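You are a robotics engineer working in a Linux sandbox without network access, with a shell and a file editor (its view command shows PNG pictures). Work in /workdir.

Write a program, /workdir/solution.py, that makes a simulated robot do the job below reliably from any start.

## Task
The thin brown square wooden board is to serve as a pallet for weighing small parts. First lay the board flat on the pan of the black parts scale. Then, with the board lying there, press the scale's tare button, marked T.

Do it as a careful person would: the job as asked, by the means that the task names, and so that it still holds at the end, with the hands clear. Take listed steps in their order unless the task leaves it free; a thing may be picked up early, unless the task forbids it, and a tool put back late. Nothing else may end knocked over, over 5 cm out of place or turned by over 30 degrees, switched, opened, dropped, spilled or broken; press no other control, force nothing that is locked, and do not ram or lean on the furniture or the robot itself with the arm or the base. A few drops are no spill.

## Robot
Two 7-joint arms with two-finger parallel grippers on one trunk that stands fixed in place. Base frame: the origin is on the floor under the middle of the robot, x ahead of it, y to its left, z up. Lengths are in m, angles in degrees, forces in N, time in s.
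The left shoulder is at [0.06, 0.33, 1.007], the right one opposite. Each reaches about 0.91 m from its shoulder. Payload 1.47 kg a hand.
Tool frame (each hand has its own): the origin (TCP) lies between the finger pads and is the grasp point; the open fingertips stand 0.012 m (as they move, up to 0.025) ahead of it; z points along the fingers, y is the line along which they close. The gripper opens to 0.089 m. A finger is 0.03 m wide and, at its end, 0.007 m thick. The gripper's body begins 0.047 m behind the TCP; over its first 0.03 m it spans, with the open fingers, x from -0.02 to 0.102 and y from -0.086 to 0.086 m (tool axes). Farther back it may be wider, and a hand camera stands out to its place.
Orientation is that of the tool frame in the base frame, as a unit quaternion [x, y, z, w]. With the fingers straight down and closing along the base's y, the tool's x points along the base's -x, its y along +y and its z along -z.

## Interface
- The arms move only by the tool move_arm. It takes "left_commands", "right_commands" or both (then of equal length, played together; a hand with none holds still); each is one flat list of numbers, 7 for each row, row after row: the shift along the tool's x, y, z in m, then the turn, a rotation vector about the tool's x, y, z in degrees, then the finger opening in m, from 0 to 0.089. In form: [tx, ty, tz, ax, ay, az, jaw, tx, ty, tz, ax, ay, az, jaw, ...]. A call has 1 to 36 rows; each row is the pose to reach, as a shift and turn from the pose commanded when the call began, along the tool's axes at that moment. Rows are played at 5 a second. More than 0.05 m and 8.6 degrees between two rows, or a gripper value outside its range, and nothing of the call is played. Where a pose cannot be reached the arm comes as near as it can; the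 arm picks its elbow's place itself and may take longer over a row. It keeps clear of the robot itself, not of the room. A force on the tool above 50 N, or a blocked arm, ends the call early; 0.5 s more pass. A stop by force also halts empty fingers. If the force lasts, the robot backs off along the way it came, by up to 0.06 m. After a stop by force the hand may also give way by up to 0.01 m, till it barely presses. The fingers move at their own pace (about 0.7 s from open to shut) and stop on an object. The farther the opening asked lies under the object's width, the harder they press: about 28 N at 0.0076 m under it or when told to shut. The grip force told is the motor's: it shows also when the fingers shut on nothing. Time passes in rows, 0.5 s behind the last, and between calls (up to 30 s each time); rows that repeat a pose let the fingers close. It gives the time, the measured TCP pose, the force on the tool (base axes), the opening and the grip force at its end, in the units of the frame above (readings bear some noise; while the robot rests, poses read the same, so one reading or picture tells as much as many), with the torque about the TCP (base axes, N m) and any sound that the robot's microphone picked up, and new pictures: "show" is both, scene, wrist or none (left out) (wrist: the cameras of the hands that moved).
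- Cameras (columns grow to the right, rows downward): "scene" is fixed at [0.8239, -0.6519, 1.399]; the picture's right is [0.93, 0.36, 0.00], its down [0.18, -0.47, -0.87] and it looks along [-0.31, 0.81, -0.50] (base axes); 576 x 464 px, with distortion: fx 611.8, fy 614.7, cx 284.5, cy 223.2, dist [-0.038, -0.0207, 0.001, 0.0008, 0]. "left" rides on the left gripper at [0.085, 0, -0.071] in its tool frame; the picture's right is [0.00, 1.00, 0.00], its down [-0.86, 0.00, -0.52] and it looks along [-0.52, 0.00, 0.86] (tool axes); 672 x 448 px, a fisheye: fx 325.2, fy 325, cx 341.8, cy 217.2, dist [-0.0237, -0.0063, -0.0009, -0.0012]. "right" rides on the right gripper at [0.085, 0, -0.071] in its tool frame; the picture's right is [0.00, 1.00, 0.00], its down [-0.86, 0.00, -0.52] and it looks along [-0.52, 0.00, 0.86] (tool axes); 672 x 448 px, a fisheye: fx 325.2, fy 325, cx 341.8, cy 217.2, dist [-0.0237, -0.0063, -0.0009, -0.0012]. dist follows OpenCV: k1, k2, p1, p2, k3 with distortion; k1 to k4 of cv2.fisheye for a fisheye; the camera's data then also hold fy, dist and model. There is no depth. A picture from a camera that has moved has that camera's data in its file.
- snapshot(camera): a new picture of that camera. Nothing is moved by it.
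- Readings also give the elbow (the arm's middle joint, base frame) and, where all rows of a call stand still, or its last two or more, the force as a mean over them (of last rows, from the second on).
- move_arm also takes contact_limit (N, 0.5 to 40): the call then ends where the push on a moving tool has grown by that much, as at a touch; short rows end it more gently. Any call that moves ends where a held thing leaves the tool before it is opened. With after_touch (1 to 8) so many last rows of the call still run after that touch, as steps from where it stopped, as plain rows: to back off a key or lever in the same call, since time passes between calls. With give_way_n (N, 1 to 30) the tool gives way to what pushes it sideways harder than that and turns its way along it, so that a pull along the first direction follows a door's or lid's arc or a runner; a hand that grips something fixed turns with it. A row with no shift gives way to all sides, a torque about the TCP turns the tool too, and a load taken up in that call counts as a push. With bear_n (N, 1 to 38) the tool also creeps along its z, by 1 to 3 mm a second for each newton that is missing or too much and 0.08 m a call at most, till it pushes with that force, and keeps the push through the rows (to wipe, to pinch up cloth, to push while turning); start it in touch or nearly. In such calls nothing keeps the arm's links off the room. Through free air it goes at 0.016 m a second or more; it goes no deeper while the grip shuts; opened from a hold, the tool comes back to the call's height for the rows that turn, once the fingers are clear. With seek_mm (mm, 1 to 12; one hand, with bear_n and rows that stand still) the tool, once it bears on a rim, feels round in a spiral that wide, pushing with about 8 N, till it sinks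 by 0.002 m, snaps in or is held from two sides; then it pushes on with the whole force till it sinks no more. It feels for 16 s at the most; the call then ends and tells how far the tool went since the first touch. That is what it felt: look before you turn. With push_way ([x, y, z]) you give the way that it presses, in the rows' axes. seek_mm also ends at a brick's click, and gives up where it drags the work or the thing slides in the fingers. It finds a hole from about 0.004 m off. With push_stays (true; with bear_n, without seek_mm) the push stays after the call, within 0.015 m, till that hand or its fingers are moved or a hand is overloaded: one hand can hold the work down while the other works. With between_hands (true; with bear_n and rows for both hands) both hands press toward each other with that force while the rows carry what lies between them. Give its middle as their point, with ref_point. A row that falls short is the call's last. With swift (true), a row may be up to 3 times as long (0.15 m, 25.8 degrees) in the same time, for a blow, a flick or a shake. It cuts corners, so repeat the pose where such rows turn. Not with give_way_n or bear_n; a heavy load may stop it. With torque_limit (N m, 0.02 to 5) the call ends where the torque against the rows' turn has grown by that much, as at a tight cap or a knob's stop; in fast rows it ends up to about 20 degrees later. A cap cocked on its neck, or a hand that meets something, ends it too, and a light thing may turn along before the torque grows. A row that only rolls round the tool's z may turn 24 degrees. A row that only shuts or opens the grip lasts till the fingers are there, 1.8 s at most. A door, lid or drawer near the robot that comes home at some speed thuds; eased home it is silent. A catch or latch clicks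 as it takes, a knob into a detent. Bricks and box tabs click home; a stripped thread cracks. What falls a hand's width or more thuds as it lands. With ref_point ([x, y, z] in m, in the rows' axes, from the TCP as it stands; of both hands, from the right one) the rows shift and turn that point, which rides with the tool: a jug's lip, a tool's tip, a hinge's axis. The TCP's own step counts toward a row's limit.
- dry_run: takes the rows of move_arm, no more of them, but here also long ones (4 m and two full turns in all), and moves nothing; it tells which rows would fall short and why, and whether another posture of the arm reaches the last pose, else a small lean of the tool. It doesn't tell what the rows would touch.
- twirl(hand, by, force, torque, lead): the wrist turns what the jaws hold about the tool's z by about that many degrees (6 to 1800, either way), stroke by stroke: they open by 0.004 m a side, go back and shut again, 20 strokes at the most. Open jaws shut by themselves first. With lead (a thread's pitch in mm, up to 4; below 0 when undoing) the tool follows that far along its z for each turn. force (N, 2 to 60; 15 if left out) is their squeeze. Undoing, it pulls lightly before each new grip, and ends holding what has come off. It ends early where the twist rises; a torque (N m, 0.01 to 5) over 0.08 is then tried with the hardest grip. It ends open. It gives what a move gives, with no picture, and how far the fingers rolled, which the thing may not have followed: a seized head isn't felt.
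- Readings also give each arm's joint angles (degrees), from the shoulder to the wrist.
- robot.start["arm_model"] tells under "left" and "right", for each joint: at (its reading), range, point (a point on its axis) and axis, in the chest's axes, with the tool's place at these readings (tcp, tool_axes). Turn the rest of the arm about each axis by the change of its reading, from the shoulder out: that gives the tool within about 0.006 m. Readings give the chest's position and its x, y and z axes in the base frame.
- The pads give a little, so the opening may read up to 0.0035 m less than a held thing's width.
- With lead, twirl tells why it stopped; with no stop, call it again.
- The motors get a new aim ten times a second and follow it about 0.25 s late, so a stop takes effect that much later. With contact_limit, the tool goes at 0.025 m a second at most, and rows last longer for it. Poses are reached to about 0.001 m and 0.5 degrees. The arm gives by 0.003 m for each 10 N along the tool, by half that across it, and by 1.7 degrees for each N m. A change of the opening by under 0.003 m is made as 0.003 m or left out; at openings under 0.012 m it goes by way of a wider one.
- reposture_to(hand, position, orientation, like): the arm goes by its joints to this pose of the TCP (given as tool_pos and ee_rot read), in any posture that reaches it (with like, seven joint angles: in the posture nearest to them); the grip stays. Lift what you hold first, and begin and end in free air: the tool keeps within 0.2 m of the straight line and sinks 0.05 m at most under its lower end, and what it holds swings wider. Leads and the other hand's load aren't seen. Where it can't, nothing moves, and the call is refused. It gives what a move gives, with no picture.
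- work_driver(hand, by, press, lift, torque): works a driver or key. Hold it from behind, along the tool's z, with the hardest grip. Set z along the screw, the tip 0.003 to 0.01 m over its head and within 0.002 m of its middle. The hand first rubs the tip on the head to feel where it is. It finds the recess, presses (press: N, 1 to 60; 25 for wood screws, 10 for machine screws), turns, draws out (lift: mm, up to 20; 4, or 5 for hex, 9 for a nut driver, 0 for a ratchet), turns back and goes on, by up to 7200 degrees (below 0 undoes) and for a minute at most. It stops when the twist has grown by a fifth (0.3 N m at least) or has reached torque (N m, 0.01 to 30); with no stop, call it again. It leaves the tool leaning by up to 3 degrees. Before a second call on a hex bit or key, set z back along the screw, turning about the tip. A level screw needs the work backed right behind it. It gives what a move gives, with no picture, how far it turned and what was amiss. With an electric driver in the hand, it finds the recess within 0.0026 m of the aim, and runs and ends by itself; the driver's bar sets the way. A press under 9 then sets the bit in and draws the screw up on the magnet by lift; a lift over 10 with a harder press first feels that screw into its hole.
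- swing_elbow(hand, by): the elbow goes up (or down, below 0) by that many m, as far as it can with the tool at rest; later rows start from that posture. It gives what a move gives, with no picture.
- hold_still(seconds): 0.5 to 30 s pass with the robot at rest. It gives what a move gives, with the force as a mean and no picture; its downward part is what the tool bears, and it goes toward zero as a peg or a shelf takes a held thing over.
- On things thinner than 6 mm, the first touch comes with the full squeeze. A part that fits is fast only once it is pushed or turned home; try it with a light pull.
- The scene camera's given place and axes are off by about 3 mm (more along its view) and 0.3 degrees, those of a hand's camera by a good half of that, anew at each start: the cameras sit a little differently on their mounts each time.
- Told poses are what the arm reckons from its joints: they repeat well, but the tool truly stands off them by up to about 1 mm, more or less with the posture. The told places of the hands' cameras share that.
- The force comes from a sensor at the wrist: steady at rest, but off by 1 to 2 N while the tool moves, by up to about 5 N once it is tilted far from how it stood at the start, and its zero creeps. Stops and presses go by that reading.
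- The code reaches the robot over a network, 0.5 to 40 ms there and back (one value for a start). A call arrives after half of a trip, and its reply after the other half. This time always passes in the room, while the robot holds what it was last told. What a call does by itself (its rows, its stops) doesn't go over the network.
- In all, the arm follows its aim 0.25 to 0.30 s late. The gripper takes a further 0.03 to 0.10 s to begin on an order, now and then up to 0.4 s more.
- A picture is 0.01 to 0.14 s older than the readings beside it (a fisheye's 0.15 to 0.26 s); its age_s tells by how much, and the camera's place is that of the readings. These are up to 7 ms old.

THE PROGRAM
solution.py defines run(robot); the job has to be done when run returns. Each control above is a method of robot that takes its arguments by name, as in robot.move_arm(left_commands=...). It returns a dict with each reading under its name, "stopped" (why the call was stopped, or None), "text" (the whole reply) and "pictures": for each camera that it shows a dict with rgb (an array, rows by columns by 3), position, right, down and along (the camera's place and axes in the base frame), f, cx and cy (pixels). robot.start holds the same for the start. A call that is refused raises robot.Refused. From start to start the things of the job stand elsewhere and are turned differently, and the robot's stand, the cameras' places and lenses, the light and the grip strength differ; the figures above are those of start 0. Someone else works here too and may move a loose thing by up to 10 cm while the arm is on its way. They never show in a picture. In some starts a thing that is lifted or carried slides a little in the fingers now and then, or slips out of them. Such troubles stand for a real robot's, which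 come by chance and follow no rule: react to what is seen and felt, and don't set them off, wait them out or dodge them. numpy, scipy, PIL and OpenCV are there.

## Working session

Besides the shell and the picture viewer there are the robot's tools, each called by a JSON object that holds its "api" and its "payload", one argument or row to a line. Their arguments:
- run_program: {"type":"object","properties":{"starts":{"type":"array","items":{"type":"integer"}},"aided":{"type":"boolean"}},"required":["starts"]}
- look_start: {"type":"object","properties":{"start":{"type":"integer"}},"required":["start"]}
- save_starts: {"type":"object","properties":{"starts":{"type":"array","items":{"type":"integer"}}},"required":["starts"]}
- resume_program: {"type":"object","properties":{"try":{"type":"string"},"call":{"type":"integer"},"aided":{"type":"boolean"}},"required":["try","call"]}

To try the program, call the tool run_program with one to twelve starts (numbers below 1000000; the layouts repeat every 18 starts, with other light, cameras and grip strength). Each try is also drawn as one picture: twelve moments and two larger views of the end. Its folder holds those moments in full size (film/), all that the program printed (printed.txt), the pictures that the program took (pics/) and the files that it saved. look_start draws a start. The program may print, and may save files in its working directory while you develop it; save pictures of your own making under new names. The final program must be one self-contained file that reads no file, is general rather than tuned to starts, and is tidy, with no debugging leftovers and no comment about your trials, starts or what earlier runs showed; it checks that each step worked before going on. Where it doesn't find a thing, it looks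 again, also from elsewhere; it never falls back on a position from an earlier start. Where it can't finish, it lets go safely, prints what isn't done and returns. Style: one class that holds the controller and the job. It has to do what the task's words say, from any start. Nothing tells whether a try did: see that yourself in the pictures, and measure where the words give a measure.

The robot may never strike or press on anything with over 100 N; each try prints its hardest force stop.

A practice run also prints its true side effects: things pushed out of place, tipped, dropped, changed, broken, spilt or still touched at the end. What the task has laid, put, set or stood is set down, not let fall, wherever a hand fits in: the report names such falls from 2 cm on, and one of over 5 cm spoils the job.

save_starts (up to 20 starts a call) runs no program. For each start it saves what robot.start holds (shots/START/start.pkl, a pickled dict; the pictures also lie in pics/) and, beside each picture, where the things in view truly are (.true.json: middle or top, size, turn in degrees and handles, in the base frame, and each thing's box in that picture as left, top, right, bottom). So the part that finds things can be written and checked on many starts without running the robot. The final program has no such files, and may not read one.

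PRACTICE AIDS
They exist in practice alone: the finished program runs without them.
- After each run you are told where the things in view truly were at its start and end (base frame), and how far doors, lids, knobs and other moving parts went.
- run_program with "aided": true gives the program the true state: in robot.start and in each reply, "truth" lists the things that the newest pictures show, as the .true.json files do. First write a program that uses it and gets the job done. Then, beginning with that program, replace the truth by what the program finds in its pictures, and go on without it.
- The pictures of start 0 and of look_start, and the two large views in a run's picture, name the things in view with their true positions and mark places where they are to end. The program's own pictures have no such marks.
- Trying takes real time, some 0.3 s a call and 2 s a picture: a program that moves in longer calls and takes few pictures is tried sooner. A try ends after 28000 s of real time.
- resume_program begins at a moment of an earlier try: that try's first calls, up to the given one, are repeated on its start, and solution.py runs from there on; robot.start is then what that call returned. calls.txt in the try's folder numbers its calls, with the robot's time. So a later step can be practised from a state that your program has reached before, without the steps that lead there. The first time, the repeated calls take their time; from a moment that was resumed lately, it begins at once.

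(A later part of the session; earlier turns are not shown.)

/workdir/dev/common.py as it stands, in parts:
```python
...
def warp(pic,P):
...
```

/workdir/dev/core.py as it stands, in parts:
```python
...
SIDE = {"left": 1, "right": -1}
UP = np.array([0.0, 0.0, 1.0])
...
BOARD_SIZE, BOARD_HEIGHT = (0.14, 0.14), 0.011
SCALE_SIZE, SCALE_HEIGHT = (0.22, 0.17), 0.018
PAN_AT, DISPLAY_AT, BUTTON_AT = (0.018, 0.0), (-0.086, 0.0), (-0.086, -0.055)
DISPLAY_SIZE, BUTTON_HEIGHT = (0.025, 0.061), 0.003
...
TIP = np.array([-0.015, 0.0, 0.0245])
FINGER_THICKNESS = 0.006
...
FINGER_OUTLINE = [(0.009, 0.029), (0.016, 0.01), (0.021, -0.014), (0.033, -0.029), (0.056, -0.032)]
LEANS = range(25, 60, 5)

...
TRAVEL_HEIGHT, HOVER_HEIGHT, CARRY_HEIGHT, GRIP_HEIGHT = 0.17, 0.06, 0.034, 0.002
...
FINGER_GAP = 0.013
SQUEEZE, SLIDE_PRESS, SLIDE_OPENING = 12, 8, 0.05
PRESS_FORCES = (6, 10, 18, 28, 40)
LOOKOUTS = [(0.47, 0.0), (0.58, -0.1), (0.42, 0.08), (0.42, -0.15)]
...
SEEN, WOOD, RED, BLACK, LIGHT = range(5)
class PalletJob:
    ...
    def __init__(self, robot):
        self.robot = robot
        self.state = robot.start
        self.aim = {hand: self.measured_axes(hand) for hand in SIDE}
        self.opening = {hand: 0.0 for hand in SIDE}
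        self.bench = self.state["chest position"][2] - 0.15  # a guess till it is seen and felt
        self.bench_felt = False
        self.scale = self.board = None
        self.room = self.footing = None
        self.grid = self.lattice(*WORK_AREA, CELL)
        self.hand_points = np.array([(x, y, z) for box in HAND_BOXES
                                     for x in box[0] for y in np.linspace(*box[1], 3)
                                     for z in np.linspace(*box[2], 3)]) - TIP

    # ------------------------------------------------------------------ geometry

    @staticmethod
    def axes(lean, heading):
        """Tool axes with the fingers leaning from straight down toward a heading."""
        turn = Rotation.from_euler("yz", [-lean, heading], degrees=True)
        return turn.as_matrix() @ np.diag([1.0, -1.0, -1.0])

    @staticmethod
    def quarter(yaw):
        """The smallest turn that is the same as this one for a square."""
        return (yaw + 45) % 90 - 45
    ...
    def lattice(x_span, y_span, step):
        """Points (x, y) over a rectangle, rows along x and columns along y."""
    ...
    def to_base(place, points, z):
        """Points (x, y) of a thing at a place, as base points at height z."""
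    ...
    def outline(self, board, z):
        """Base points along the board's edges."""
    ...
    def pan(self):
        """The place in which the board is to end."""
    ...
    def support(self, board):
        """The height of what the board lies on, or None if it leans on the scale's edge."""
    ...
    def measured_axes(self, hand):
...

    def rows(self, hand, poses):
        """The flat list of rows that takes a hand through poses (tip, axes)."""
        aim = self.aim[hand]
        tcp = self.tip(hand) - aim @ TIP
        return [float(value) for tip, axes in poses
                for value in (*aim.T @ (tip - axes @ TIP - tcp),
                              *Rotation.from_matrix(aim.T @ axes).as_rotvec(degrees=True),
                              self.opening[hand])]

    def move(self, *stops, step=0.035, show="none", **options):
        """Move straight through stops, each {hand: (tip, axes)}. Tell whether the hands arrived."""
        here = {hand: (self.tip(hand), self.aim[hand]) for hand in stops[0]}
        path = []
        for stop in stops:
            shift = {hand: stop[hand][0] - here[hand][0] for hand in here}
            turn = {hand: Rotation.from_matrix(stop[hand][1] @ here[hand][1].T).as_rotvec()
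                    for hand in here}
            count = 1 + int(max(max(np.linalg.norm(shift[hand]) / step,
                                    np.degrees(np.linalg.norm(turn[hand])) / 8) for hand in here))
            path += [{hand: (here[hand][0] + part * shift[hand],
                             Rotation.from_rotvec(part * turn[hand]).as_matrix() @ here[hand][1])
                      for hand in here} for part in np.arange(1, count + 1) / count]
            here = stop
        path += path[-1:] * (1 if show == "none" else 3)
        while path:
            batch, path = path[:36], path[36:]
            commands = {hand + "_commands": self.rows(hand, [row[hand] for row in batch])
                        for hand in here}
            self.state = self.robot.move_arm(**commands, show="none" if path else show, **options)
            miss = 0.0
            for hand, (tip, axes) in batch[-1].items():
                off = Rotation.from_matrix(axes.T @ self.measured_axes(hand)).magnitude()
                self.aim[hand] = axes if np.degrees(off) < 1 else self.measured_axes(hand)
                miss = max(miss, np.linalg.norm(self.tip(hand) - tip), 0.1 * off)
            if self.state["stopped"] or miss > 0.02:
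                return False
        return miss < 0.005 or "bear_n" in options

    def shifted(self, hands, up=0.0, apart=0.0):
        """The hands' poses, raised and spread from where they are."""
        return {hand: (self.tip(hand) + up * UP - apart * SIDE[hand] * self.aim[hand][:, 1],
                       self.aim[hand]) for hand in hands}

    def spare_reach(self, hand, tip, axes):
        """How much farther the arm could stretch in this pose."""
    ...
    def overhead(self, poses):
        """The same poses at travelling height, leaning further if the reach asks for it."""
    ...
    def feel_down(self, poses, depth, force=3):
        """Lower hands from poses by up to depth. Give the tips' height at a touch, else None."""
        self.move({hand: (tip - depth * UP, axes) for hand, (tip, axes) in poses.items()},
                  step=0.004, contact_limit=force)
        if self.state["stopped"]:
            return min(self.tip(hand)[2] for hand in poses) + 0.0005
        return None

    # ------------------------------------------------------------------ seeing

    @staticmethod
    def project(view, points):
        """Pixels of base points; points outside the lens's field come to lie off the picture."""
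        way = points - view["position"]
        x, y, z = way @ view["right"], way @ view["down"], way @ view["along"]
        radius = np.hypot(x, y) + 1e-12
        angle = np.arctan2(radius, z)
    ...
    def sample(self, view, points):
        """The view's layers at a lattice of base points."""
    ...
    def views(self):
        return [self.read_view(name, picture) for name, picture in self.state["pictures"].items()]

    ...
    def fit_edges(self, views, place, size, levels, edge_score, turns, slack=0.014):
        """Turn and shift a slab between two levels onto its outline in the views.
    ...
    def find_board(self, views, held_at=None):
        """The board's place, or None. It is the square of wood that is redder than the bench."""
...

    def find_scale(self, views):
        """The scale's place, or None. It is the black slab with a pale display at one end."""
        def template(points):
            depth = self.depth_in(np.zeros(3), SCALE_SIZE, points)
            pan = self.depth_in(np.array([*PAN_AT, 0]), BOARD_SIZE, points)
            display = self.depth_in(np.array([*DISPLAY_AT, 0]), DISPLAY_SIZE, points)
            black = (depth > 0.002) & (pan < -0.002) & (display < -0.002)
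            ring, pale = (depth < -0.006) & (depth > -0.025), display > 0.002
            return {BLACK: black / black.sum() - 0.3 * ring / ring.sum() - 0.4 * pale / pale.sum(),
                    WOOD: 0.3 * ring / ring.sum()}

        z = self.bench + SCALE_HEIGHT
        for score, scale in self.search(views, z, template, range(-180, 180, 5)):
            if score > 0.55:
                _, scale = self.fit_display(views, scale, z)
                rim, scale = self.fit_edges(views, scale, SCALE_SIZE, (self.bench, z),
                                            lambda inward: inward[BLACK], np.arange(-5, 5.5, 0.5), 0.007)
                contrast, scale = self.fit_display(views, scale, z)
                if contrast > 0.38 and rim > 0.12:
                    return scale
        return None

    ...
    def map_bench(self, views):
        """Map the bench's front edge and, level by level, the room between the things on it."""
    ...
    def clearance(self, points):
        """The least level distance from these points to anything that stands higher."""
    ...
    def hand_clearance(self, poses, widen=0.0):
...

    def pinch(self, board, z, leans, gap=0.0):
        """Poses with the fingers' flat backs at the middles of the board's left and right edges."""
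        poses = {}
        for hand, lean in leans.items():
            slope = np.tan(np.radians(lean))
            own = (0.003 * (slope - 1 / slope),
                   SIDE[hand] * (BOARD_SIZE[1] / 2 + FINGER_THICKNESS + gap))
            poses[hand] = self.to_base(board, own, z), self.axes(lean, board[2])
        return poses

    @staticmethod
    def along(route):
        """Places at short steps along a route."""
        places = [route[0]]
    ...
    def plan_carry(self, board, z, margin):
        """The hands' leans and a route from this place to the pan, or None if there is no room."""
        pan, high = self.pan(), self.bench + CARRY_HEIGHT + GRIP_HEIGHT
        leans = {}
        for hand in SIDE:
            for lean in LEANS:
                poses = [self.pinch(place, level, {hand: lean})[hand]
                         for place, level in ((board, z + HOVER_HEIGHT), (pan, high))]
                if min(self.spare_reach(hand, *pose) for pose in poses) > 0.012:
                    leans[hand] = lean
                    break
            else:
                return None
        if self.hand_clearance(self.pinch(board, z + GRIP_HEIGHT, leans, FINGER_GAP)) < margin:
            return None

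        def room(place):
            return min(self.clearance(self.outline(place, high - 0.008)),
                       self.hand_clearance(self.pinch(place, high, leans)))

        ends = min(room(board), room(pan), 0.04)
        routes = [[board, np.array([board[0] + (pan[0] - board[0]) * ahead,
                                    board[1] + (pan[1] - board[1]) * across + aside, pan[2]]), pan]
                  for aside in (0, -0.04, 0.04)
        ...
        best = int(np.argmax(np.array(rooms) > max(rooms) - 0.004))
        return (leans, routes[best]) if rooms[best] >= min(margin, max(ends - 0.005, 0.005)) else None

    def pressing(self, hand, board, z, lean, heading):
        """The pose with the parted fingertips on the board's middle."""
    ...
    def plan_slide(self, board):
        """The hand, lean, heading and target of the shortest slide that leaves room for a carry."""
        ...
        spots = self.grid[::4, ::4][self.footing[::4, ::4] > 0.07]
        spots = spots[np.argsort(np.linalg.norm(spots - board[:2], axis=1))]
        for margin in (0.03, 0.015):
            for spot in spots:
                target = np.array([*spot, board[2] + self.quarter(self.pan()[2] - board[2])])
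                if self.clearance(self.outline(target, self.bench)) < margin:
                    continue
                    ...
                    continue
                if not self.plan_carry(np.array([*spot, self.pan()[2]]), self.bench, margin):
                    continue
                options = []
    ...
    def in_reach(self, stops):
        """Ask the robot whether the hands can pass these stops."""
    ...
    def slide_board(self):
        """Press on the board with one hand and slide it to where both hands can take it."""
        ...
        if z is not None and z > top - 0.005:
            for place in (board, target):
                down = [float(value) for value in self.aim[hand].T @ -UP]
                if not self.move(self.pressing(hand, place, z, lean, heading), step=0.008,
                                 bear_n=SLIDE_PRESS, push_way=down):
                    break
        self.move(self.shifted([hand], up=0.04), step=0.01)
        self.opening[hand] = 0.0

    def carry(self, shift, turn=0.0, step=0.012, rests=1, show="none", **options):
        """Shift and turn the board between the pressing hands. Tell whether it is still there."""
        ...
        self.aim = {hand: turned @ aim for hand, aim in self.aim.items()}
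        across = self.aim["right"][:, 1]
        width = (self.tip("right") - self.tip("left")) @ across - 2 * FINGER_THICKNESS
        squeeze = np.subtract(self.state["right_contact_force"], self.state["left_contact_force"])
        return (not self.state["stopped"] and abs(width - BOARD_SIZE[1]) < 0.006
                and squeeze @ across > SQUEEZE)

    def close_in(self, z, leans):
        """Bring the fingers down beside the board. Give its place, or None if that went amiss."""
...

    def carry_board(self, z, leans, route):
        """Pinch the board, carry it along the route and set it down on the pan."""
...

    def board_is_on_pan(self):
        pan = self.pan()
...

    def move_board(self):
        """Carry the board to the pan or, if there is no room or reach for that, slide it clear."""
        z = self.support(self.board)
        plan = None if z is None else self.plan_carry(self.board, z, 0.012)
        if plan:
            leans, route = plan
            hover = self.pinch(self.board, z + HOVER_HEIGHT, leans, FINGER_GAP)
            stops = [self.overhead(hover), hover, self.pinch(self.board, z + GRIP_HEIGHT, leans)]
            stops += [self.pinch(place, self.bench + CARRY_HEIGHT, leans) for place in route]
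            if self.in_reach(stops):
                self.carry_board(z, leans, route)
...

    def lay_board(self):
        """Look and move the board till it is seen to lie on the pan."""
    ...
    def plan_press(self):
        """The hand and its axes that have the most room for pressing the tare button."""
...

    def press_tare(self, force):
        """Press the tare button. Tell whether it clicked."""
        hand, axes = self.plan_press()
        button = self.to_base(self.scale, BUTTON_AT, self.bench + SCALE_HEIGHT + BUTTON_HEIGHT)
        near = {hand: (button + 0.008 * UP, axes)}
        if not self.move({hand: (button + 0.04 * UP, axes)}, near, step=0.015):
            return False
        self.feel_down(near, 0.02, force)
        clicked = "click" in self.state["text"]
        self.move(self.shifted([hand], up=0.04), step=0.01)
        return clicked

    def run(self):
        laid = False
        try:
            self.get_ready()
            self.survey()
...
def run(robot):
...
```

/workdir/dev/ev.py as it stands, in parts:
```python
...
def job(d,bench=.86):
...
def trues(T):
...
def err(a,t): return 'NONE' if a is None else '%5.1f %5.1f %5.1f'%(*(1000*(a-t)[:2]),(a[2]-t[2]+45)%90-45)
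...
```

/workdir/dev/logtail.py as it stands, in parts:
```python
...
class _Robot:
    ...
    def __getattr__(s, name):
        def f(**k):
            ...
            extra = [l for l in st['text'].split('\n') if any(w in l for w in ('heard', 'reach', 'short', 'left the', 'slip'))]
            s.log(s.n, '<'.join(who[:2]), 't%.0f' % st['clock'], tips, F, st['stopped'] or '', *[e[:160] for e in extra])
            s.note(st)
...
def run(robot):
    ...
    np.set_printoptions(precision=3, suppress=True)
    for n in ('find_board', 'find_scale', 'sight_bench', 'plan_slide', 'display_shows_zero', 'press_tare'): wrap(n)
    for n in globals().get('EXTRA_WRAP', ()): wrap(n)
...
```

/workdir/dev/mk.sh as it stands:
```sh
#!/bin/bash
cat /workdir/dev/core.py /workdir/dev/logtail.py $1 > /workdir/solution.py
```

View /workdir/dev/t.png

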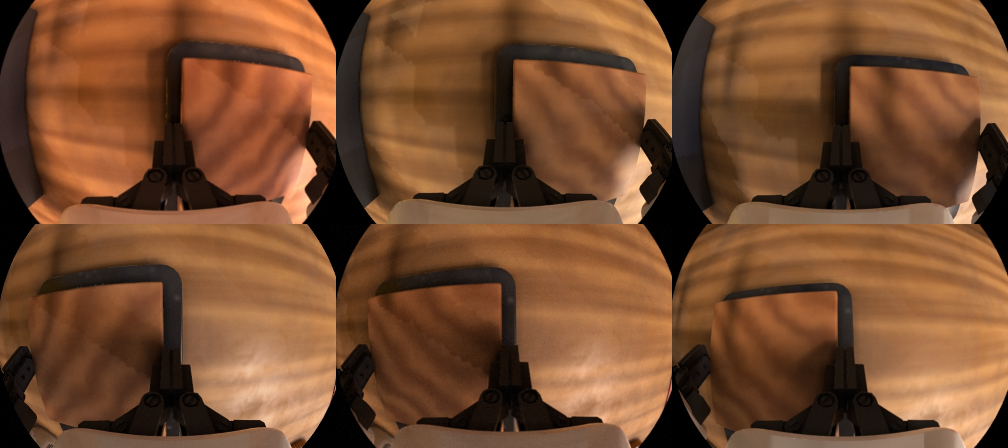

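```bash
cd /workdir/dev; cat > ed.py <<'E'
class Ed:
    def __init__(s,f): s.f=f; s.s=open(f).read()
    def rep(s,a,b):
        assert s.s.count(a)==1,(s.s.count(a),a); s.s=s.s.replace(a,b)
    def cut(s,a,b,new):
        i=s.s.index(a); k=s.s.index(b,i); s.s=s.s[:i]+new+s.s[k:]
    def save(s): open(s.f,'w').write(s.s)
E
python3 - <<'E'
from ed import Ed
e=Ed('core.py')
e.rep('''    def axes(lean, heading):
        """Tool axes with the fingers leaning from straight down toward a heading."""
        turn = Rotation.from_euler("yz", [-lean, heading], degrees=True)''','''    def axes(lean, heading, leftward=0):
        """Tool axes with the fingers leaning from straight down toward a heading, and sideways."""
        turn = Rotation.from_euler("xyz", [leftward, -lean, heading], degrees=True)''')
e.rep("LEANS = range(25, 60, 5)","LEANS, SPLAY = range(25, 60, 5), 8")
e.rep('''        return {hand: (self.tip(hand) + up * UP - apart * SIDE[hand] * self.aim[hand][:, 1],
                       self.aim[hand]) for hand in hands}''','''        across = self.tip("left") - self.tip("right")
        spread = apart * across / np.linalg.norm(across)
        return {hand: (self.tip(hand) + up * UP + SIDE[hand] * spread, self.aim[hand]) for hand in hands}''')
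e.cut('    def pinch(','    @staticmethod\n    def along','''    def pinch(self, board, z, leans, gap=0.0):
        """Poses with the fingertips at the middles of the board's left and right edges.

        The hands are splayed, which keeps the wrists apart.
        """
        poses = {}
        for hand, lean in leans.items():
            own = (-(BOARD_HEIGHT - GRIP_HEIGHT) / 2 / np.tan(np.radians(lean)),
                   SIDE[hand] * (BOARD_SIZE[1] / 2 + FINGER_THICKNESS + gap))
            poses[hand] = self.to_base(board, own, z), self.axes(lean, board[2], -SIDE[hand] * SPLAY)
        return poses

''')
e.rep('''        across = self.aim["right"][:, 1]
        width = (self.tip("right") - self.tip("left")) @ across - 2 * FINGER_THICKNESS
        squeeze = np.subtract(self.state["right_contact_force"], self.state["left_contact_force"])
        return (not self.state["stopped"] and abs(width - BOARD_SIZE[1]) < 0.006
                and squeeze @ across > SQUEEZE)''','''        across = self.tip("left") - self.tip("right")
        width = np.linalg.norm(across)
        push = np.subtract(self.state["left_contact_force"], self.state["right_contact_force"])
        return (not self.state["stopped"] and push @ across / width > SQUEEZE
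                and abs(width - 2 * FINGER_THICKNESS - BOARD_SIZE[1]) < 0.006)''')
e.rep('''        return (leans, routes[best]) if rooms[best] >= min(margin, max(ends - 0.005, 0.005)) else None
''','''        if rooms[best] < min(margin, max(ends - 0.005, 0.005)):
            return None
        hover = self.pinch(board, z + HOVER_HEIGHT, leans, FINGER_GAP)
        stops = [self.overhead(hover), hover, self.pinch(board, z + GRIP_HEIGHT, leans, -0.015)]
        stops += [self.pinch(place, high, leans, -0.015) for place in routes[best]]
        return (leans, routes[best]) if self.in_reach(stops) else None
''')
e.cut('    def move_board(','    def lay_board(','''    def move_board(self):
        """Carry the board to the pan or, if there is no room or reach for that, slide it clear."""
        z = self.support(self.board)
        plan = None if z is None else self.plan_carry(self.board, z, 0.012)
        if plan:
            self.carry_board(z, *plan)
        else:
            self.slide_board()

''')
e.rep('''        spots = spots[np.argsort(np.linalg.norm(spots - board[:2], axis=1))]
        for margin in (0.03, 0.015):
            for spot in spots:
                target = np.array([*spot, board[2] + self.quarter(self.pan()[2] - board[2])])
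                if self.clearance(self.outline(target, self.bench)) < margin:''','''        lengths = np.linalg.norm(spots - board[:2], axis=1)
        turn = self.quarter(self.pan()[2] - board[2])
        for margin in (0.03, 0.015):
            for length, x, y in sorted(zip(lengths, *spots.T)):
                target = np.array([x, y, board[2] + np.sign(turn) * min(abs(turn), SLIDE_TURN * length)])
                if length < 0.03 or self.clearance(self.outline(target, self.bench)) < margin:''')
e.rep("self.plan_carry(np.array([*spot, self.pan()[2]]), self.bench, margin)","self.plan_carry(target, self.bench, margin)")
e.rep("SQUEEZE, SLIDE_PRESS, SLIDE_OPENING = 12, 8, 0.05","SQUEEZE, SLIDE_PRESS, SLIDE_OPENING = 12, 8, 0.05\nSLIDE_TURN = 450  # degrees a metre; the board only turns under the fingers while it slides")
e.rep("if score > 0.55:","if score > 0.7:"); e.rep("rim > 0.12","rim > 0.18")
e.save()
E
cat > plans.py <<'E'
from ev import *
np.set_printoptions(precision=3,suppress=True)
for f in sys.argv[1:]:
    d=pickle.load(open(f,'rb')); j=job(d); v=j.views(); j.scale=j.find_scale(v); j.board=j.find_board(v); j.map_bench(v); j.in_reach=lambda s:True
    b=j.board; p=j.plan_carry(b,.86,.012); sl=None
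    if p is None:
        sl=j.plan_slide(b)
        if sl: b=sl[-1]; p=j.plan_carry(b,.86,.012)
    if p:
        can=np.array(d['truth']['enamel can']['centre']); m=9
        for pl in j.along(p[1]):
            for tip,ax in j.pinch(pl,.896,p[0]).values():
                P=tip+j.hand_points@ax.T; r=np.hypot(*(P-can)[:,:2].T)-.054; h=P[:,2]-.982
                m=min(m,np.where((r>0)&(h>0),np.hypot(r,h),np.maximum(r,h)).min())
    print(f[12:19],j.board,'slide',sl and (sl[0],sl[1],(sl[-1]-j.board)),p and (list(p[0].values()),'can %.3f'%m,'end room %.3f'%j.hand_clearance(j.pinch(j.pan(),.896,p[0]))))
E
python3 plans.py ../runs/0{09,10,11}*/v02.pkl; python3 st.py bs 011
```

```text
start23 [ 0.731 -0.152 -3.   ] slide ('right', 25, array([0.009, 0.062, 3.   ])) ([25, 35], 'can 0.053', 'end room 0.047')
start33 [ 0.525  0.054 40.   ] slide None ([25, 35], 'can 0.043', 'end room 0.054')
start18 [ 0.511 -0.089 30.   ] slide ('left', 25, array([  0.049,   0.059, -30.5  ])) ([25, 25], 'can 0.048', 'end room 0.050')
start19 [ 0.482  0.078 -2.   ] slide ('left', 25, array([-0.002, -0.068,  2.   ])) ([25, 25], 'can 0.039', 'end room 0.054')
start20 [ 0.52   0.077 25.   ] slide ('left', 25, array([  0.   ,  -0.067, -25.   ])) ([25, 30], 'can 0.040', 'end room 0.055')
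start21 [ 0.711 -0.166 -2.5  ] slide None ([25, 30], 'can 0.054', 'end room 0.054')
start22 [0.543 0.036 0.5  ] slide None ([25, 40], 'can 0.022', 'end room 0.046')
start24 [ 0.693 -0.151 19.   ] slide None ([25, 30], 'can 0.054', 'end room 0.049')
start25 [ 0.593  0.023 21.5  ] slide None ([25, 40], 'can 0.030', 'end room 0.051')
start26 [ 0.641 -0.201  4.   ] slide ('right', 25, array([-0.001,  0.031, -3.5  ])) ([25, 25], 'can 0.054', 'end room 0.043')
start26 [ 0.641 -0.201  4.   ] slide ('right', 25, array([ 0.019,  0.051, -3.5  ])) ([25, 25], 'can 0.054', 'end room 0.043')
start27 [ 0.467  0.021 34.   ] slide None ([25, 25], 'can 0.045', 'end room 0.054')
start28 [ 0.569 -0.081 32.   ] slide None ([30, 35], 'can 0.038', 'end room 0.045')
start29 [ 0.562  0.042 -8.   ] slide ('left', 25, array([-0.022, -0.032,  8.   ])) ([25, 30], 'can 0.038', 'end room 0.056')
start30 [ 0.514  0.007 22.5  ] slide ('left', 25, array([  0.006,  -0.037, -17.051])) ([25, 25], 'can 0.031', 'end room 0.056')
start31 [  0.523   0.068 -16.5  ] slide ('left', 25, array([-0.003, -0.058, 17.   ])) ([25, 25], 'can 0.039', 'end room 0.054')
board hover          n= 9 mean [-0.2 -1.2  0.4] rms [1.2 1.7 0.6] worst ('011_start26/v18', [-1.1, -3.0, 0.0]) ('011_start28/v70', [0.0, -2.2, 1.0])
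board lookP          n=12 mean [ 0.4 -2.2 -0. ] rms [1.2 2.4 0.5] worst ('011_start27/v30', [2.0, -4.0, 0.0]) ('011_start27/v25', [2.0, -3.0, -0.5])
board low            n= 9 mean [-0.5 -1.6  0.3] rms [1.6 1.9 1.4] worst ('011_start27/v12', [3.5, -2.1, 4.0]) ('011_start26/v21', [-0.8, -4.0, 0.0])
board slide_board    n= 7 mean [-0.3 -0.7  0.1] rms [1.3 2.4 0.3] worst ('011_start29/v09', [0.3, 3.3, 0.0]) ('011_start28/v32', [-1.4, -2.8, 0.0])
board survey         n=22 mean [ 0.9 -0.1 -0.1] rms [1.7 1.9 0.4] worst ('011_start26/v02', [3.4, 2.4, 0.0]) ('011_start26/v07', [3.4, 2.4, 0.0])
board surveyP        n= 6 mean [-0.3 -0.3  0.2] rms [0.8 1.4 0.5] worst ('011_start30/v32', [0.0, -2.0, 0.0]) ('011_start26/v32', [-1.0, -2.0, 0.5])
scale lookP          n=12 mean [ 0.8 -1.3 -0.1] rms [1.8 1.7 0.2] worst ('011_start27/v25', [4.0, -3.0, 0.0]) ('011_start27/v30', [3.0, -3.0, 0.0])
scale survey         n=22 mean [ 0.8  0.5 -0.1] rms [1.1 1.3 0.4] worst ('011_start29/v07', [1.0, 3.0, 0.0]) ('011_start27/v07', [2.0, -2.0, 0.0])
scale surveyP        n= 6 mean [ 1.   0.2 -0.1] rms [1.3 1.1 0.4] worst ('011_start27/v23', [2.0, -1.0, 0.0]) ('011_start29/v32', [1.0, 2.0, 0.0])
```

```bash
cd /workdir/dev; cat > rim.py <<'E'
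from ev import *
rng=np.random.default_rng(0)
for f in [f for p in sys.argv[1:] for f in sorted(glob.glob('../runs/%s*/v*.pkl'%p))]:
    d=pickle.load(open(f,'rb'))
    if not d['tag'].startswith('carry:'): continue
    j=job(d); b,s=trues(d['truth']); j.scale=s; z=d['truth']['birdhouse roof']['centre'][2]-.0055
    if not(np.hypot(*(b-j.pan())[:2])<.02 and z>.89): continue
    v=j.views(); w=[x for x in v if x['name']!='scene']
    g=lambda v,s:j.fit_edges(v,s,core.SCALE_SIZE,(.86,.878),lambda i:i[core.BLACK],[0],.01)
    c,p=g(w,s); print(f[12:-4],'%.2f %.2f'%(g(v,s)[0],c),err(p,s),'|',*['%.2f'%g(w,s+[r*np.cos(a),r*np.sin(a),0])[0] for r in(.04,.08) for a in np.arange(6)*np.pi/3])
E
python3 rim.py 011
```

```text
start26/v26 0.28 0.31   0.0  -1.0   0.0 | 0.07 -0.00 0.02 0.03 0.04 0.00 0.08 0.00 0.00 0.01 0.00 0.00
start27/v17 0.32 0.38   1.0  -1.0   0.0 | 0.07 -0.00 -0.00 0.02 -0.00 0.00 0.08 0.01 0.00 0.01 0.00 0.01
start28/v78 0.26 0.32  -2.0   0.0   0.0 | 0.06 -0.00 -0.00 0.01 -0.01 -0.01 0.06 0.00 0.01 0.03 0.00 0.01
start29/v26 0.35 0.41  -1.0   1.0   0.0 | 0.04 -0.00 -0.00 0.01 -0.00 -0.00 0.05 0.00 0.00 0.01 0.00 0.00
start30/v26 0.35 0.40   0.0   0.0   0.0 | 0.07 0.00 -0.00 0.03 -0.00 0.00 0.08 0.00 0.00 0.01 0.00 0.00
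start31/v26 0.34 0.44  -2.0   1.0   0.0 | 0.08 -0.00 -0.00 0.04 0.01 -0.00 0.09 0.01 0.01 0.01 0.00 0.00
```

```bash
cd /workdir/dev; python3 - <<'E'
from ed import Ed
e=Ed('core.py')
e.rep("        self.scale = self.board = None\n","        self.scale = self.board = None\n        self.missed_scale_at = None\n")
e.rep('''                rim, scale = self.fit_edges(views, scale, SCALE_SIZE, (self.bench, z),
                                            lambda inward: inward[BLACK], np.arange(-5, 5.5, 0.5), 0.007)
''','''                rim, scale = self.fit_rim(views, scale, np.arange(-5, 5.5, 0.5))
''')
e.rep('''    def find_scale(self''','''    def fit_rim(self, views, scale, turns):
        """Shift the scale's place onto its black rim. Give the contrast and that place."""
        return self.fit_edges(views, scale, SCALE_SIZE, (self.bench, self.bench + SCALE_HEIGHT),
                              lambda inward: inward[BLACK], turns, slack=0.008)

    def find_scale(self''')
e.cut('    def carry(self','    def close_in(','''    def holding(self):
        """Whether the hands press on something as wide as the board."""
        across = self.tip("left") - self.tip("right")
        width = np.linalg.norm(across)
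        push = np.subtract(self.state["left_contact_force"], self.state["right_contact_force"])
        return (push @ across / width > SQUEEZE
                and abs(width - 2 * FINGER_THICKNESS - BOARD_SIZE[1]) < 0.006)

    def carry(self, shift, turn=0.0, step=0.012, rests=1, show="none", **options):
        """Shift and turn the board between the pressing hands. Tell whether that went well."""
        count = min(1 + int(max(np.linalg.norm(shift) / step, abs(turn) / 3)), 36 - rests)
        parts = [*np.arange(1, count + 1) / count] + [1] * rests
        commands = {hand + "_commands": [float(value) for part in parts for value in
                                         (*aim.T @ shift * part, *aim.T @ UP * turn * part, 0)]
                    for hand, aim in self.aim.items()}
        middle = (self.tip("left") - self.tip("right")) / 2
        self.state = self.robot.move_arm(
            **commands, between_hands=True, bear_n=SQUEEZE, show=show,
            ref_point=[float(value) for value in self.aim["right"].T @ middle + TIP], **options)
        for hand in SIDE:
            turned = Rotation.from_euler("z", turn, degrees=True).as_matrix() @ self.aim[hand]
            self.note_aim(hand, turned, 3)
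        return not self.state["stopped"] and self.holding()

''')
e.rep('''                off = Rotation.from_matrix(axes.T @ self.measured_axes(hand)).magnitude()
                self.aim[hand] = axes if np.degrees(off) < 1 else self.measured_axes(hand)
                miss = max(miss, np.linalg.norm(self.tip(hand) - tip), 0.1 * off)
''','''                off = self.note_aim(hand, axes, 1)
                miss = max(miss, np.linalg.norm(self.tip(hand) - tip), 0.1 * np.radians(off))
''')
e.rep('''    def rows(self''','''    def note_aim(self, hand, axes, tolerance):
        """Rows count from the commanded axes: keep those, unless the hand fell short of them.

        Give the angle by which it did.
        """
        off = np.degrees(Rotation.from_matrix(axes.T @ self.measured_axes(hand)).magnitude())
        self.aim[hand] = axes if off < tolerance else self.measured_axes(hand)
        return off

    def rows(self''')
e.cut('    def carry_board(','    def board_is_on_pan(','''    def follow(self, route, leans):
        """Carry the lifted board along a route, and look from its end."""
        for start, end in zip(route, route[1:]):
            goal = self.pinch(end, self.bench + CARRY_HEIGHT + GRIP_HEIGHT, leans)
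            shift = np.mean([goal[hand][0] - self.tip(hand) for hand in SIDE], 0)
            look = dict(rests=3, show="wrist") if end is route[-1] else {}
            if not self.carry(shift, end[2] - start[2], **look):
                return False
        return True

    def centre_over_pan(self):
        """Make up for any slip of the board. Tell whether the scale still stands under it."""
        views = self.views()
        rim, scale = self.fit_rim(views, self.scale, [0])
        if rim > 0.15:
            self.scale = scale
        elif self.missed_scale_at is None or np.linalg.norm((self.missed_scale_at - self.scale)[:2]) > 0.01:
            self.missed_scale_at = self.scale
            return False
        board = self.find_board(views, held_at=self.bench + CARRY_HEIGHT)
        if board is not None:
            shift, turn = np.array([*(self.pan() - board)[:2], 0]), self.quarter(self.pan()[2] - board[2])
            if np.linalg.norm(shift) < 0.04:
                self.carry(shift, turn if abs(turn) > 4 else 0.0, step=0.004)
        return True

    def set_down(self):
        """Lower the board till it rests, and part the hands."""
        def way_down_to(level):
            return (level + GRIP_HEIGHT - np.mean([self.tip(hand)[2] for hand in SIDE])) * UP

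        just_over_scale = way_down_to(self.bench + SCALE_HEIGHT + 0.004)
        if self.holding() and just_over_scale[2] < 0:
            self.carry(just_over_scale, step=0.003)
        if self.holding():
            self.carry(way_down_to(self.bench - 0.005), step=0.001, contact_limit=3)
        for _ in range(2):  # the first step only takes up the arms' give
            self.move(self.shifted(SIDE, apart=0.008), step=0.004)

    def carry_board(self, z, leans, route):
        """Pinch the board, carry it along the route and set it down on the pan."""
        board = self.close_in(z, leans)
        if board is None:
            return
        route = [board, *route[1:]]
        lifted = (self.carry(np.zeros(3), rests=7)
                  and self.carry((self.bench + CARRY_HEIGHT - z) * UP, step=0.006))
        if lifted and self.follow(route, leans) and not self.centre_over_pan():
            self.follow(route[::-1], leans)
        self.set_down()

''')
e.cut('    def press_tare(','    def run(self)','''    def press_tare(self, force):
        """Feel for the tare button and press it. Tell whether it clicked."""
        hand, axes = self.plan_press()
        button = self.to_base(self.scale, BUTTON_AT, self.bench + SCALE_HEIGHT + BUTTON_HEIGHT)
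        near = {hand: (button + 0.008 * UP, axes)}
        if not self.move({hand: (button + 0.04 * UP, axes)}, near, step=0.015):
            return False
        touch = self.feel_down(near, 0.016)
        heard = self.state["text"]
        if touch is not None and abs(touch - button[2]) < 0.005:
            self.bear_down(self.shifted([hand]), force)
            heard += self.state["text"]
        self.move(self.shifted([hand], up=0.04), step=0.01)
        return "click" in heard

''')
e.rep('''    # ------------------------------------------------------------------ seeing''','''    def bear_down(self, pose, force):
        """Move one hand to a pose while it presses straight down with a force."""
        down = self.aim[next(iter(pose))].T @ -UP
        return self.move(pose, step=0.008, rests=3, bear_n=force, push_way=[float(value) for value in down])

    # ------------------------------------------------------------------ seeing''')
e.rep('def move(self, *stops, step=0.035, show="none", **options):','def move(self, *stops, step=0.035, rests=1, show="none", **options):')
e.rep('(1 if show == "none" else 3)','(rests if show == "none" else 3)')
e.rep('''            for place in (board, target):
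                down = [float(value) for value in self.aim[hand].T @ -UP]
                if not self.move(self.pressing(hand, place, z, lean, heading), step=0.008,
                                 bear_n=SLIDE_PRESS, push_way=down):
                    break
''','''            if self.bear_down(self.pressing(hand, board, z, lean, heading), SLIDE_PRESS):
                self.bear_down(self.pressing(hand, target, z, lean, heading), SLIDE_PRESS)
''')
e.rep("PRESS_FORCES = (6, 10, 18, 28, 40)","PRESS_FORCES = (7, 12, 20, 30, 38)")
e.save()
e=Ed('logtail.py'); e.rep("'press_tare'","'press_tare', 'centre_over_pan'"); e.rep("st['stopped'] or ''","(st['stopped'] or '')[:75]"); e.save()
E
./mk.sh
```

```text
(no output)
```

{"api": "run_program", "payload": {
  "starts": [28,32,34,35],
  "aided": true
}}

```text
start 28: the program ran to its end; ended at 70 s after 27 calls; force stops 0; side effects: none; picture: runs/012_start28/film.png
truly, at the start (base frame, m): birdhouse roof middle [0.567, -0.08, 0.865], turned -58.0 degrees; parts scale pan top [0.848, 0.03, 0.878], turned -90.0 degrees; parts scale tare button middle [0.744, -0.025, 0.879], slid to -0.0 (shut 0.0, open 0.002); enamel can middle [0.65, 0.19, 0.921], turned -90.0 degrees; wax tin middle [0.59, -0.31, 0.873], turned -90.0 degrees
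truly, at the end (base frame, m): birdhouse roof middle [0.837, 0.036, 0.883], turned -92.0 degrees; parts scale pan top [0.848, 0.03, 0.878], turned -90.0 degrees; parts scale tare button middle [0.744, -0.025, 0.879], slid to -0.0 (shut 0.0, open 0.002); enamel can middle [0.65, 0.19, 0.921], turned -90.0 degrees; wax tin middle [0.59, -0.31, 0.873], turned -90.0 degrees; paint mixer timer middle [0.704, 0.41, 0.91], turned to 0.0 degrees (shut 0.0, open 270.0); paint mixer door middle [0.721, 0.476, 1.121], turned to 0.0 degrees (shut 0.0, open 105.0)
truly, parts that move: parts scale tare button slides from 0 (shut) to 2 (open) mm: -0 at the start, -0 to -0 on the way, -0 at the end; paint mixer door turns from 0 (shut) to 105 (open) degrees: 0 at the start, 0 to 0 on the way, 0 at the end; paint mixer timer turns from 0 (shut) to 270 (open) degrees: 0 at the start, 0 to 0 on the way, 0 at the end; knobs drawer slides from 0 (shut) to 408 (open) mm: 0 at the start, 0 to 0 on the way, 0 at the end; seeds drawer slides from 0 (shut) to 408 (open) mm: -0 at the start, -0 to -0 on the way, -0 at the end; shims drawer slides from 0 (shut) to 408 (open) mm: 0 at the start, 0 to 0 on the way, 0 at the end; 19 mm bearing drawer slides from 0 (shut) to 115 (open) mm: 0 at the start, 0 to 0 on the way, 0 at the end; 16 mm bearing drawer slides from 0 (shut) to 115 (open) mm: 0 at the start, 0 to 0 on the way, 0 at the end
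Not done: laying the board on the pan and taring the scale (there is no room to take the board).

start 32: the program ran to its end; ended at 81 s after 33 calls; force stops 0; side effects: none; picture: runs/012_start32/film.png
truly, at the start (base frame, m): birdhouse roof middle [0.5, 0.061, 0.865], turned 8.0 degrees; parts scale pan top [0.748, 0.13, 0.878], turned -90.0 degrees; parts scale tare button middle [0.644, 0.075, 0.879], slid to -0.0 (shut 0.0, open 0.002); enamel can middle [0.55, 0.29, 0.921], turned -90.0 degrees; wax tin middle [0.49, -0.21, 0.873], turned -90.0 degrees; paint mixer door middle [0.621, 0.576, 1.121], turned to 0.0 degrees (shut 0.0, open 105.0); paint mixer timer middle [0.604, 0.51, 0.91], turned to 0.0 degrees (shut 0.0, open 270.0); parts scale middle [0.73, 0.13, 0.869], turned -90.0 degrees
truly, at the end (base frame, m): birdhouse roof middle [0.746, 0.132, 0.883], turned 1.0 degrees; parts scale pan top [0.748, 0.13, 0.878], turned -90.0 degrees; parts scale tare button middle [0.644, 0.075, 0.879], slid to -0.0 (shut 0.0, open 0.002); wax tin middle [0.49, -0.21, 0.873], turned -90.0 degrees; enamel can middle [0.55, 0.29, 0.921], turned -90.0 degrees; parts scale middle [0.73, 0.13, 0.869], turned -90.0 degrees; shop rag middle [0.67, -0.349, 0.861], its own corners [[0.538, -0.315, 0.861], [0.54, -0.317, 0.863], [0.775, -0.27, 0.863], [0.774, -0.268, 0.861]], 52% lying open
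truly, parts that move: parts scale tare button slides from 0 (shut) to 2 (open) mm: -0 at the start, -0 to 2 on the way, -0 at the end; paint mixer door turns from 0 (shut) to 105 (open) degrees: 0 at the start, 0 to 0 on the way, 0 at the end; paint mixer timer turns from 0 (shut) to 270 (open) degrees: 0 at the start, 0 to 0 on the way, 0 at the end; 16 mm bearing drawer slides from 0 (shut) to 115 (open) mm: 0 at the start, 0 to 0 on the way, 0 at the end; 19 mm bearing drawer slides from 0 (shut) to 115 (open) mm: 0 at the start, 0 to 0 on the way, 0 at the end; M6 washer drawer slides from 0 (shut) to 115 (open) mm: 0 at the start, 0 to 0 on the way, 0 at the end; M8 washer drawer slides from 0 (shut) to 115 (open) mm: 0 at the start, 0 to 0 on the way, 0 at the end; 22 mm bearing drawer slides from 0 (shut) to 115 (open) mm: 0 at the start, 0 to 0 on the way, 0 at the end
Done: the board lies on the pan and the scale is tared.

start 34: the program ran to its end; ended at 80 s after 33 calls; force stops 0; side effects: none; picture: runs/012_start34/film.png
truly, at the start (base frame, m): birdhouse roof middle [0.491, -0.062, 0.865], turned 142.0 degrees; parts scale pan top [0.748, 0.08, 0.878], turned -90.0 degrees; parts scale tare button middle [0.644, 0.025, 0.879], slid to -0.0 (shut 0.0, open 0.002); wax tin middle [0.49, -0.26, 0.873], turned -90.0 degrees; enamel can middle [0.55, 0.24, 0.921], turned -90.0 degrees; knobs drawer middle [0.616, -0.15, 0.723], slid to 0.0 (shut 0.0, open 0.408)
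truly, at the end (base frame, m): birdhouse roof middle [0.747, 0.081, 0.883], turned -179.0 degrees; parts scale pan top [0.748, 0.08, 0.878], turned -90.0 degrees; parts scale tare button middle [0.644, 0.025, 0.879], slid to -0.0 (shut 0.0, open 0.002); enamel can middle [0.55, 0.24, 0.921], turned -90.0 degrees; wax tin middle [0.49, -0.26, 0.873], turned -90.0 degrees; parts scale middle [0.73, 0.08, 0.869], turned -90.0 degrees; paint mixer timer middle [0.604, 0.46, 0.91], turned to 0.0 degrees (shut 0.0, open 270.0); paint mixer door middle [0.621, 0.526, 1.121], turned to 0.0 degrees (shut 0.0, open 105.0); shop rag middle [0.67, -0.399, 0.861], its own corners [[0.538, -0.365, 0.861], [0.54, -0.367, 0.863], [0.775, -0.32, 0.863], [0.774, -0.318, 0.861]], 52% lying open
truly, parts that move: parts scale tare button slides from 0 (shut) to 2 (open) mm: -0 at the start, -0 to 2 on the way, -0 at the end; knobs drawer slides from 0 (shut) to 408 (open) mm: 0 at the start, 0 to 0 on the way, 0 at the end; paint mixer door turns from 0 (shut) to 105 (open) degrees: 0 at the start, 0 to 0 on the way, 0 at the end; paint mixer timer turns from 0 (shut) to 270 (open) degrees: 0 at the start, 0 to 0 on the way, 0 at the end; 16 mm bearing drawer slides from 0 (shut) to 115 (open) mm: 0 at the start, 0 to 0 on the way, 0 at the end; M6 washer drawer slides from 0 (shut) to 115 (open) mm: 0 at the start, 0 to 0 on the way, 0 at the end; 19 mm bearing drawer slides from 0 (shut) to 115 (open) mm: 0 at the start, 0 to 0 on the way, 0 at the end; M8 washer drawer slides from 0 (shut) to 115 (open) mm: 0 at the start, 0 to 0 on the way, 0 at the end
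Done: the board lies on the pan and the scale is tared.

start 35: the program ran to its end; ended at 81 s after 33 calls; force stops 0; side effects: none; picture: runs/012_start35/film.png
truly, at the start (base frame, m): birdhouse roof middle [0.487, 0.022, 0.865], turned -72.0 degrees; parts scale pan top [0.748, 0.08, 0.878], turned -90.0 degrees; parts scale tare button middle [0.644, 0.025, 0.879], slid to -0.0 (shut 0.0, open 0.002); enamel can middle [0.55, 0.24, 0.921], turned -90.0 degrees; wax tin middle [0.49, -0.26, 0.873], turned -90.0 degrees; paint mixer timer middle [0.604, 0.46, 0.91], turned to 0.0 degrees (shut 0.0, open 270.0); paint mixer door middle [0.621, 0.526, 1.121], turned to 0.0 degrees (shut 0.0, open 105.0); parts scale middle [0.73, 0.08, 0.869], turned -90.0 degrees
truly, at the end (base frame, m): birdhouse roof middle [0.746, 0.083, 0.883], turned -89.0 degrees; parts scale pan top [0.748, 0.08, 0.878], turned -90.0 degrees; parts scale tare button middle [0.644, 0.025, 0.879], slid to -0.0 (shut 0.0, open 0.002); enamel can middle [0.55, 0.24, 0.921], turned -90.0 degrees; wax tin middle [0.49, -0.26, 0.873], turned -90.0 degrees; parts scale middle [0.73, 0.08, 0.869], turned -90.0 degrees; paint mixer timer middle [0.604, 0.46, 0.91], turned to 0.0 degrees (shut 0.0, open 270.0); paint mixer door middle [0.621, 0.526, 1.121], turned to 0.0 degrees (shut 0.0, open 105.0); shop rag middle [0.67, -0.399, 0.861], its own corners [[0.538, -0.365, 0.861], [0.54, -0.367, 0.863], [0.775, -0.32, 0.863], [0.774, -0.318, 0.861]], 52% lying open
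truly, parts that move: parts scale tare button slides from 0 (shut) to 2 (open) mm: -0 at the start, -0 to 2 on the way, -0 at the end; paint mixer timer turns from 0 (shut) to 270 (open) degrees: 0 at the start, 0 to 0 on the way, 0 at the end; paint mixer door turns from 0 (shut) to 105 (open) degrees: 0 at the start, 0 to 0 on the way, 0 at the end; 19 mm bearing drawer slides from 0 (shut) to 115 (open) mm: 0 at the start, 0 to 0 on the way, 0 at the end; 16 mm bearing drawer slides from 0 (shut) to 115 (open) mm: 0 at the start, 0 to 0 on the way, 0 at the end; M8 washer drawer slides from 0 (shut) to 115 (open) mm: 0 at the start, 0 to 0 on the way, 0 at the end; M6 washer drawer slides from 0 (shut) to 115 (open) mm: 0 at the start, 0 to 0 on the way, 0 at the end; 22 mm bearing drawer slides from 0 (shut) to 115 (open) mm: 0 at the start, 0 to 0 on the way, 0 at the end
Done: the board lies on the pan and the scale is tared.
```

```bash
cd /workdir/runs; cut -c1-200 012_start28/log.txt | grep -v "sight\|withdraw\|make_way" | sed -n '9,60p'; echo;  cut -c1-170 012_start34/log.txt | grep  "carry\|TRUTH\|press\|bear\|centre"
```

```text
    find_board [ 0.569 -0.081 31.5  ] err [ 2.2 -1.4] -0.5 (0.3s)
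8 dry every row is in reach
9 close_in:651<carry_board:709 t28 l[516 -10 920] r[ 610 -161  920] F[0 0 0] F[-1  0  0] 
    find_board [ 0.568 -0.083 34.   ] err [ 1.1 -2.5] 2.0 (0.4s)
10 close_in:657<carry_board:709 t30 l[512 -13 883] r[ 613 -160  883] F[0 0 0] F[-1  0  1] 
11 feel_down:229<close_in:659 t32 l[512 -13 862] r[ 613 -160  863] F[0 0 0] F[-1  0  0] 
12 close_in:662<carry_board:709 t33 l[512 -13 863] r[ 613 -160  863] F[0 0 0] F[-1  0  1] 
    find_board [ 0.569 -0.083 33.5  ] err [ 1.6 -3. ] 1.5 (0.4s)
13 close_in:665<carry_board:709 t35 l[517 -21 863] r[ 608 -153  862] F[0 0 0] F[-1  0  0] 
14 carry:640<carry_board:713 t37 l[522 -26 862] r[ 605 -151  864] F[-8  9  3] F[  6 -10   0] 
   TRUTH birdhouse roof [ 0.567 -0.08   0.865] -> [ 0.57  -0.085  0.866] -58.0 -59.0
15 carry:640<carry_board:714 t39 l[523 -26 892] r[ 605 -151  898] F[-7 10 -1] F[  6 -10   0] 
   TRUTH birdhouse roof [ 0.57  -0.085  0.866] -> [ 0.57  -0.084  0.898] -59.0 -59.0
16 carry:640<follow:674 t43 l[755  29 896] r[ 753 -121  898] F[ 0 12  0] F[ -2 -12   0] 
   TRUTH birdhouse roof [ 0.57  -0.084  0.898] -> [ 0.762 -0.046  0.9  ] -59.0 -93.0
17 carry:640<follow:674 t46 l[842 105 897] r[840 -46 896] F[ 0 12  0] F[ -2 -12  -1] 
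   TRUTH birdhouse roof [ 0.762 -0.046  0.9  ] -> [0.849 0.029 0.899] -93.0 -93.0
    find_board [0.858 0.025 0.   ] err [ 9. -4.] 3.0 (0.3s)
18 carry:640<centre_over_pan:691 t48 l[829 111 897] r[828 -40 896] F[ 0 12  0] F[ -2 -12  -1] 
   TRUTH birdhouse roof [0.849 0.029 0.899] -> [0.836 0.035 0.899] -93.0 -92.0
    centre_over_pan True  (0.3s)
19 carry:640<set_down:701 t50 l[829 110 885] r[828 -40 885] F[ 0 12  0] F[ -2 -12  -1] 
   TRUTH birdhouse roof [0.836 0.035 0.899] -> [0.836 0.035 0.888] -92.0 -93.0
20 carry:640<set_down:703 t52 l[830 111 880] r[829 -40 881] F[0 1 1] F[-2 -1  0] stopped in row 8 (left hand): the force on the tool changed by as much as w
   TRUTH birdhouse roof [0.836 0.035 0.888] -> [0.837 0.035 0.883] -93.0 -92.0
21 set_down:705<carry_board:717 t53 l[830 118 881] r[828 -48 881] F[0 0 0] F[-2  1  0] 
22 set_down:705<carry_board:717 t54 l[830 126 880] r[829 -56 881] F[0 0 0] F[-2  1  0] 
24 survey:445<lay_board:741 t60 l[ 470  140 1101] r[ 470 -140 1101] F[0 0 0] F[-2  1 -1] 
    find_scale [ 0.83  0.03 -0.5 ] err [-0.  -0.2] -0.5 (0.9s)
    find_board [ 0.837  0.036 -2.   ] err [-0.1  0.1] 0.0 (0.3s)
26 inspect_scale:771<lay_board:737 t67 r[ 704  -24 1006] F[-2  0 -1] 
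    find_scale [ 0.832  0.028 -0.5  ] err [ 2.  -2.2] -0.5 (0.8s)
    find_board [ 0.839  0.033 -2.5  ] err [ 1.8 -2.8] -0.5 (0.2s)
27 lay_board:739<run:801 t70 l[ 470  139 1100] r[ 470 -140 1100] F[ 0 -1  0] F[-2  1 -1] 
    plan_slide None  (1.0s)

9 close_in:651<carry_board:709 t27 l[540  12 921] r[ 429 -128  920] F[0 0 0] F[0 0 0] 
10 close_in:657<carry_board:709 t29 l[539  16 882] r[ 428 -124  882] F[0 0 0] F[0 0 0] 
12 close_in:662<carry_board:709 t33 l[539  14 863] r[ 428 -124  863] F[0 0 0] F[0 0 0] 
13 close_in:665<carry_board:709 t35 l[533   8 862] r[ 433 -117  862] F[0 0 0] F[0 0 0] 
14 carry:640<carry_board:713 t37 l[532   6 862] r[ 439 -112  861] F[ 7  9 -1] F[ -8 -10   4] 
   TRUTH birdhouse roof [ 0.491 -0.062  0.865] -> [ 0.494 -0.059  0.866] 142.0 142.0
15 carry:640<carry_board:714 t39 l[531   6 897] r[ 439 -113  892] F[7 9 0] F[-7 -9 -1] 
   TRUTH birdhouse roof [ 0.494 -0.059  0.866] -> [ 0.494 -0.06   0.898] 142.0 143.0
16 carry:640<follow:674 t42 l[669  50 896] r[ 668 -100  896] F[ 0 12  0] F[  0 -12  -1] 
   TRUTH birdhouse roof [ 0.494 -0.06   0.898] -> [ 0.679 -0.025  0.9  ] 143.0 180.0
17 carry:640<follow:674 t46 l[738 151 897] r[739   0 895] F[ 0 11  0] F[  0 -12  -1] 
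   TRUTH birdhouse roof [ 0.679 -0.025  0.9  ] -> [0.749 0.076 0.9  ] 180.0 -179.0
18 carry:640<centre_over_pan:691 t47 l[735 157 897] r[736   5 896] F[ 0 12 -1] F[  0 -12  -1] 
   TRUTH birdhouse roof [0.749 0.076 0.9  ] -> [0.747 0.081 0.9  ] -179.0 -179.0
    centre_over_pan True  (0.4s)
19 carry:640<set_down:701 t49 l[735 156 885] r[736   6 884] F[ 0 12  0] F[  0 -12  -1] 
   TRUTH birdhouse roof [0.747 0.081 0.9  ] -> [0.747 0.081 0.888] -179.0 -179.0
20 carry:640<set_down:703 t52 l[736 157 880] r[737   5 879] F[0 2 0] F[ 0 -2  0] stopped in row 9 (left hand): the force on the tool changed by as much as w
   TRUTH birdhouse roof [0.747 0.081 0.888] -> [0.747 0.081 0.883] -179.0 -179.0
21 set_down:705<carry_board:717 t53 l[736 164 880] r[736  -2 879] F[0 0 0] F[0 0 0] 
22 set_down:705<carry_board:717 t54 l[736 172 880] r[737 -10 879] F[0 0 0] F[0 0 0] 
27 press_tare:784<run:803 t70 r[644  24 889] F[0 0 0] 
28 feel_down:229<press_tare:786 t71 r[645  24 880] F[0 0 2] stopped in row 6 (right hand): the force on the tool changed by as much as  heard: click
29 bear_down:238<press_tare:789 t73 r[645  24 878] F[-1 -2  6] 
30 press_tare:791<run:803 t74 r[645  24 914] F[0 0 0] 
    press_tare True  (0.0s)
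```

```bash
cd /workdir/dev; python3 - <<'E'
from ev import *
from core import *
d=pickle.load(open('../runs/012_start28/v17.pkl','rb')); j=job(d); b,s=trues(d['truth']); j.scale=s
P=j.to_base(b*[1,1,0],j.lattice((.13,-.13),(.13,-.13),-.001),.905); rows=[]
for v in j.views():
    L=j.sample(v,P); g=lambda x:np.repeat(np.clip(x*255,0,255).astype(np.uint8)[...,None],3,2)
    im=warp(v,P); cv2.rectangle(im,(60,60),(200,200),(0,255,0),1)
    rows+=[im,g((L[2]+.5)/1.8*L[0])]
cv2.imwrite('t.png',np.hstack(rows)[...,::-1])
print(list(d['pictures']))
d=pickle.load(open('../runs/012_start28/v24.pkl','rb')); j=job(d); v=j.views(); j.scale=j.find_scale(v); b=j.find_board(v); j.map_bench(v)
for hand in SIDE:
    print(hand,[(l,*[round(j.spare_reach(hand,*j.pinch(p,z,{hand:l})[hand]),3) for p,z in((b,.938),(j.pan(),.896))],round(j.hand_clearance(j.pinch(b,.88,{hand:l},.013)),3)) for l in LEANS][:5])
E
```

```text
['right', 'left']
left [(25, np.float64(0.005), np.float64(0.004), np.float64(0.015)), (30, np.float64(0.024), np.float64(0.022), np.float64(0.015)), (35, np.float64(0.042), np.float64(0.039), np.float64(0.011)), (40, np.float64(0.059), np.float64(0.055), np.float64(-0.005)), (45, np.float64(0.074), np.float64(0.068), np.float64(-0.015))]
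right [(25, np.float64(-0.011), np.float64(-0.014), np.float64(0.01)), (30, np.float64(0.007), np.float64(0.003), np.float64(0.01)), (35, np.float64(0.024), np.float64(0.02), np.float64(0.01)), (40, np.float64(0.04), np.float64(0.035), np.float64(0.01)), (45, np.float64(0.054), np.float64(0.048), np.float64(0.01))]
```

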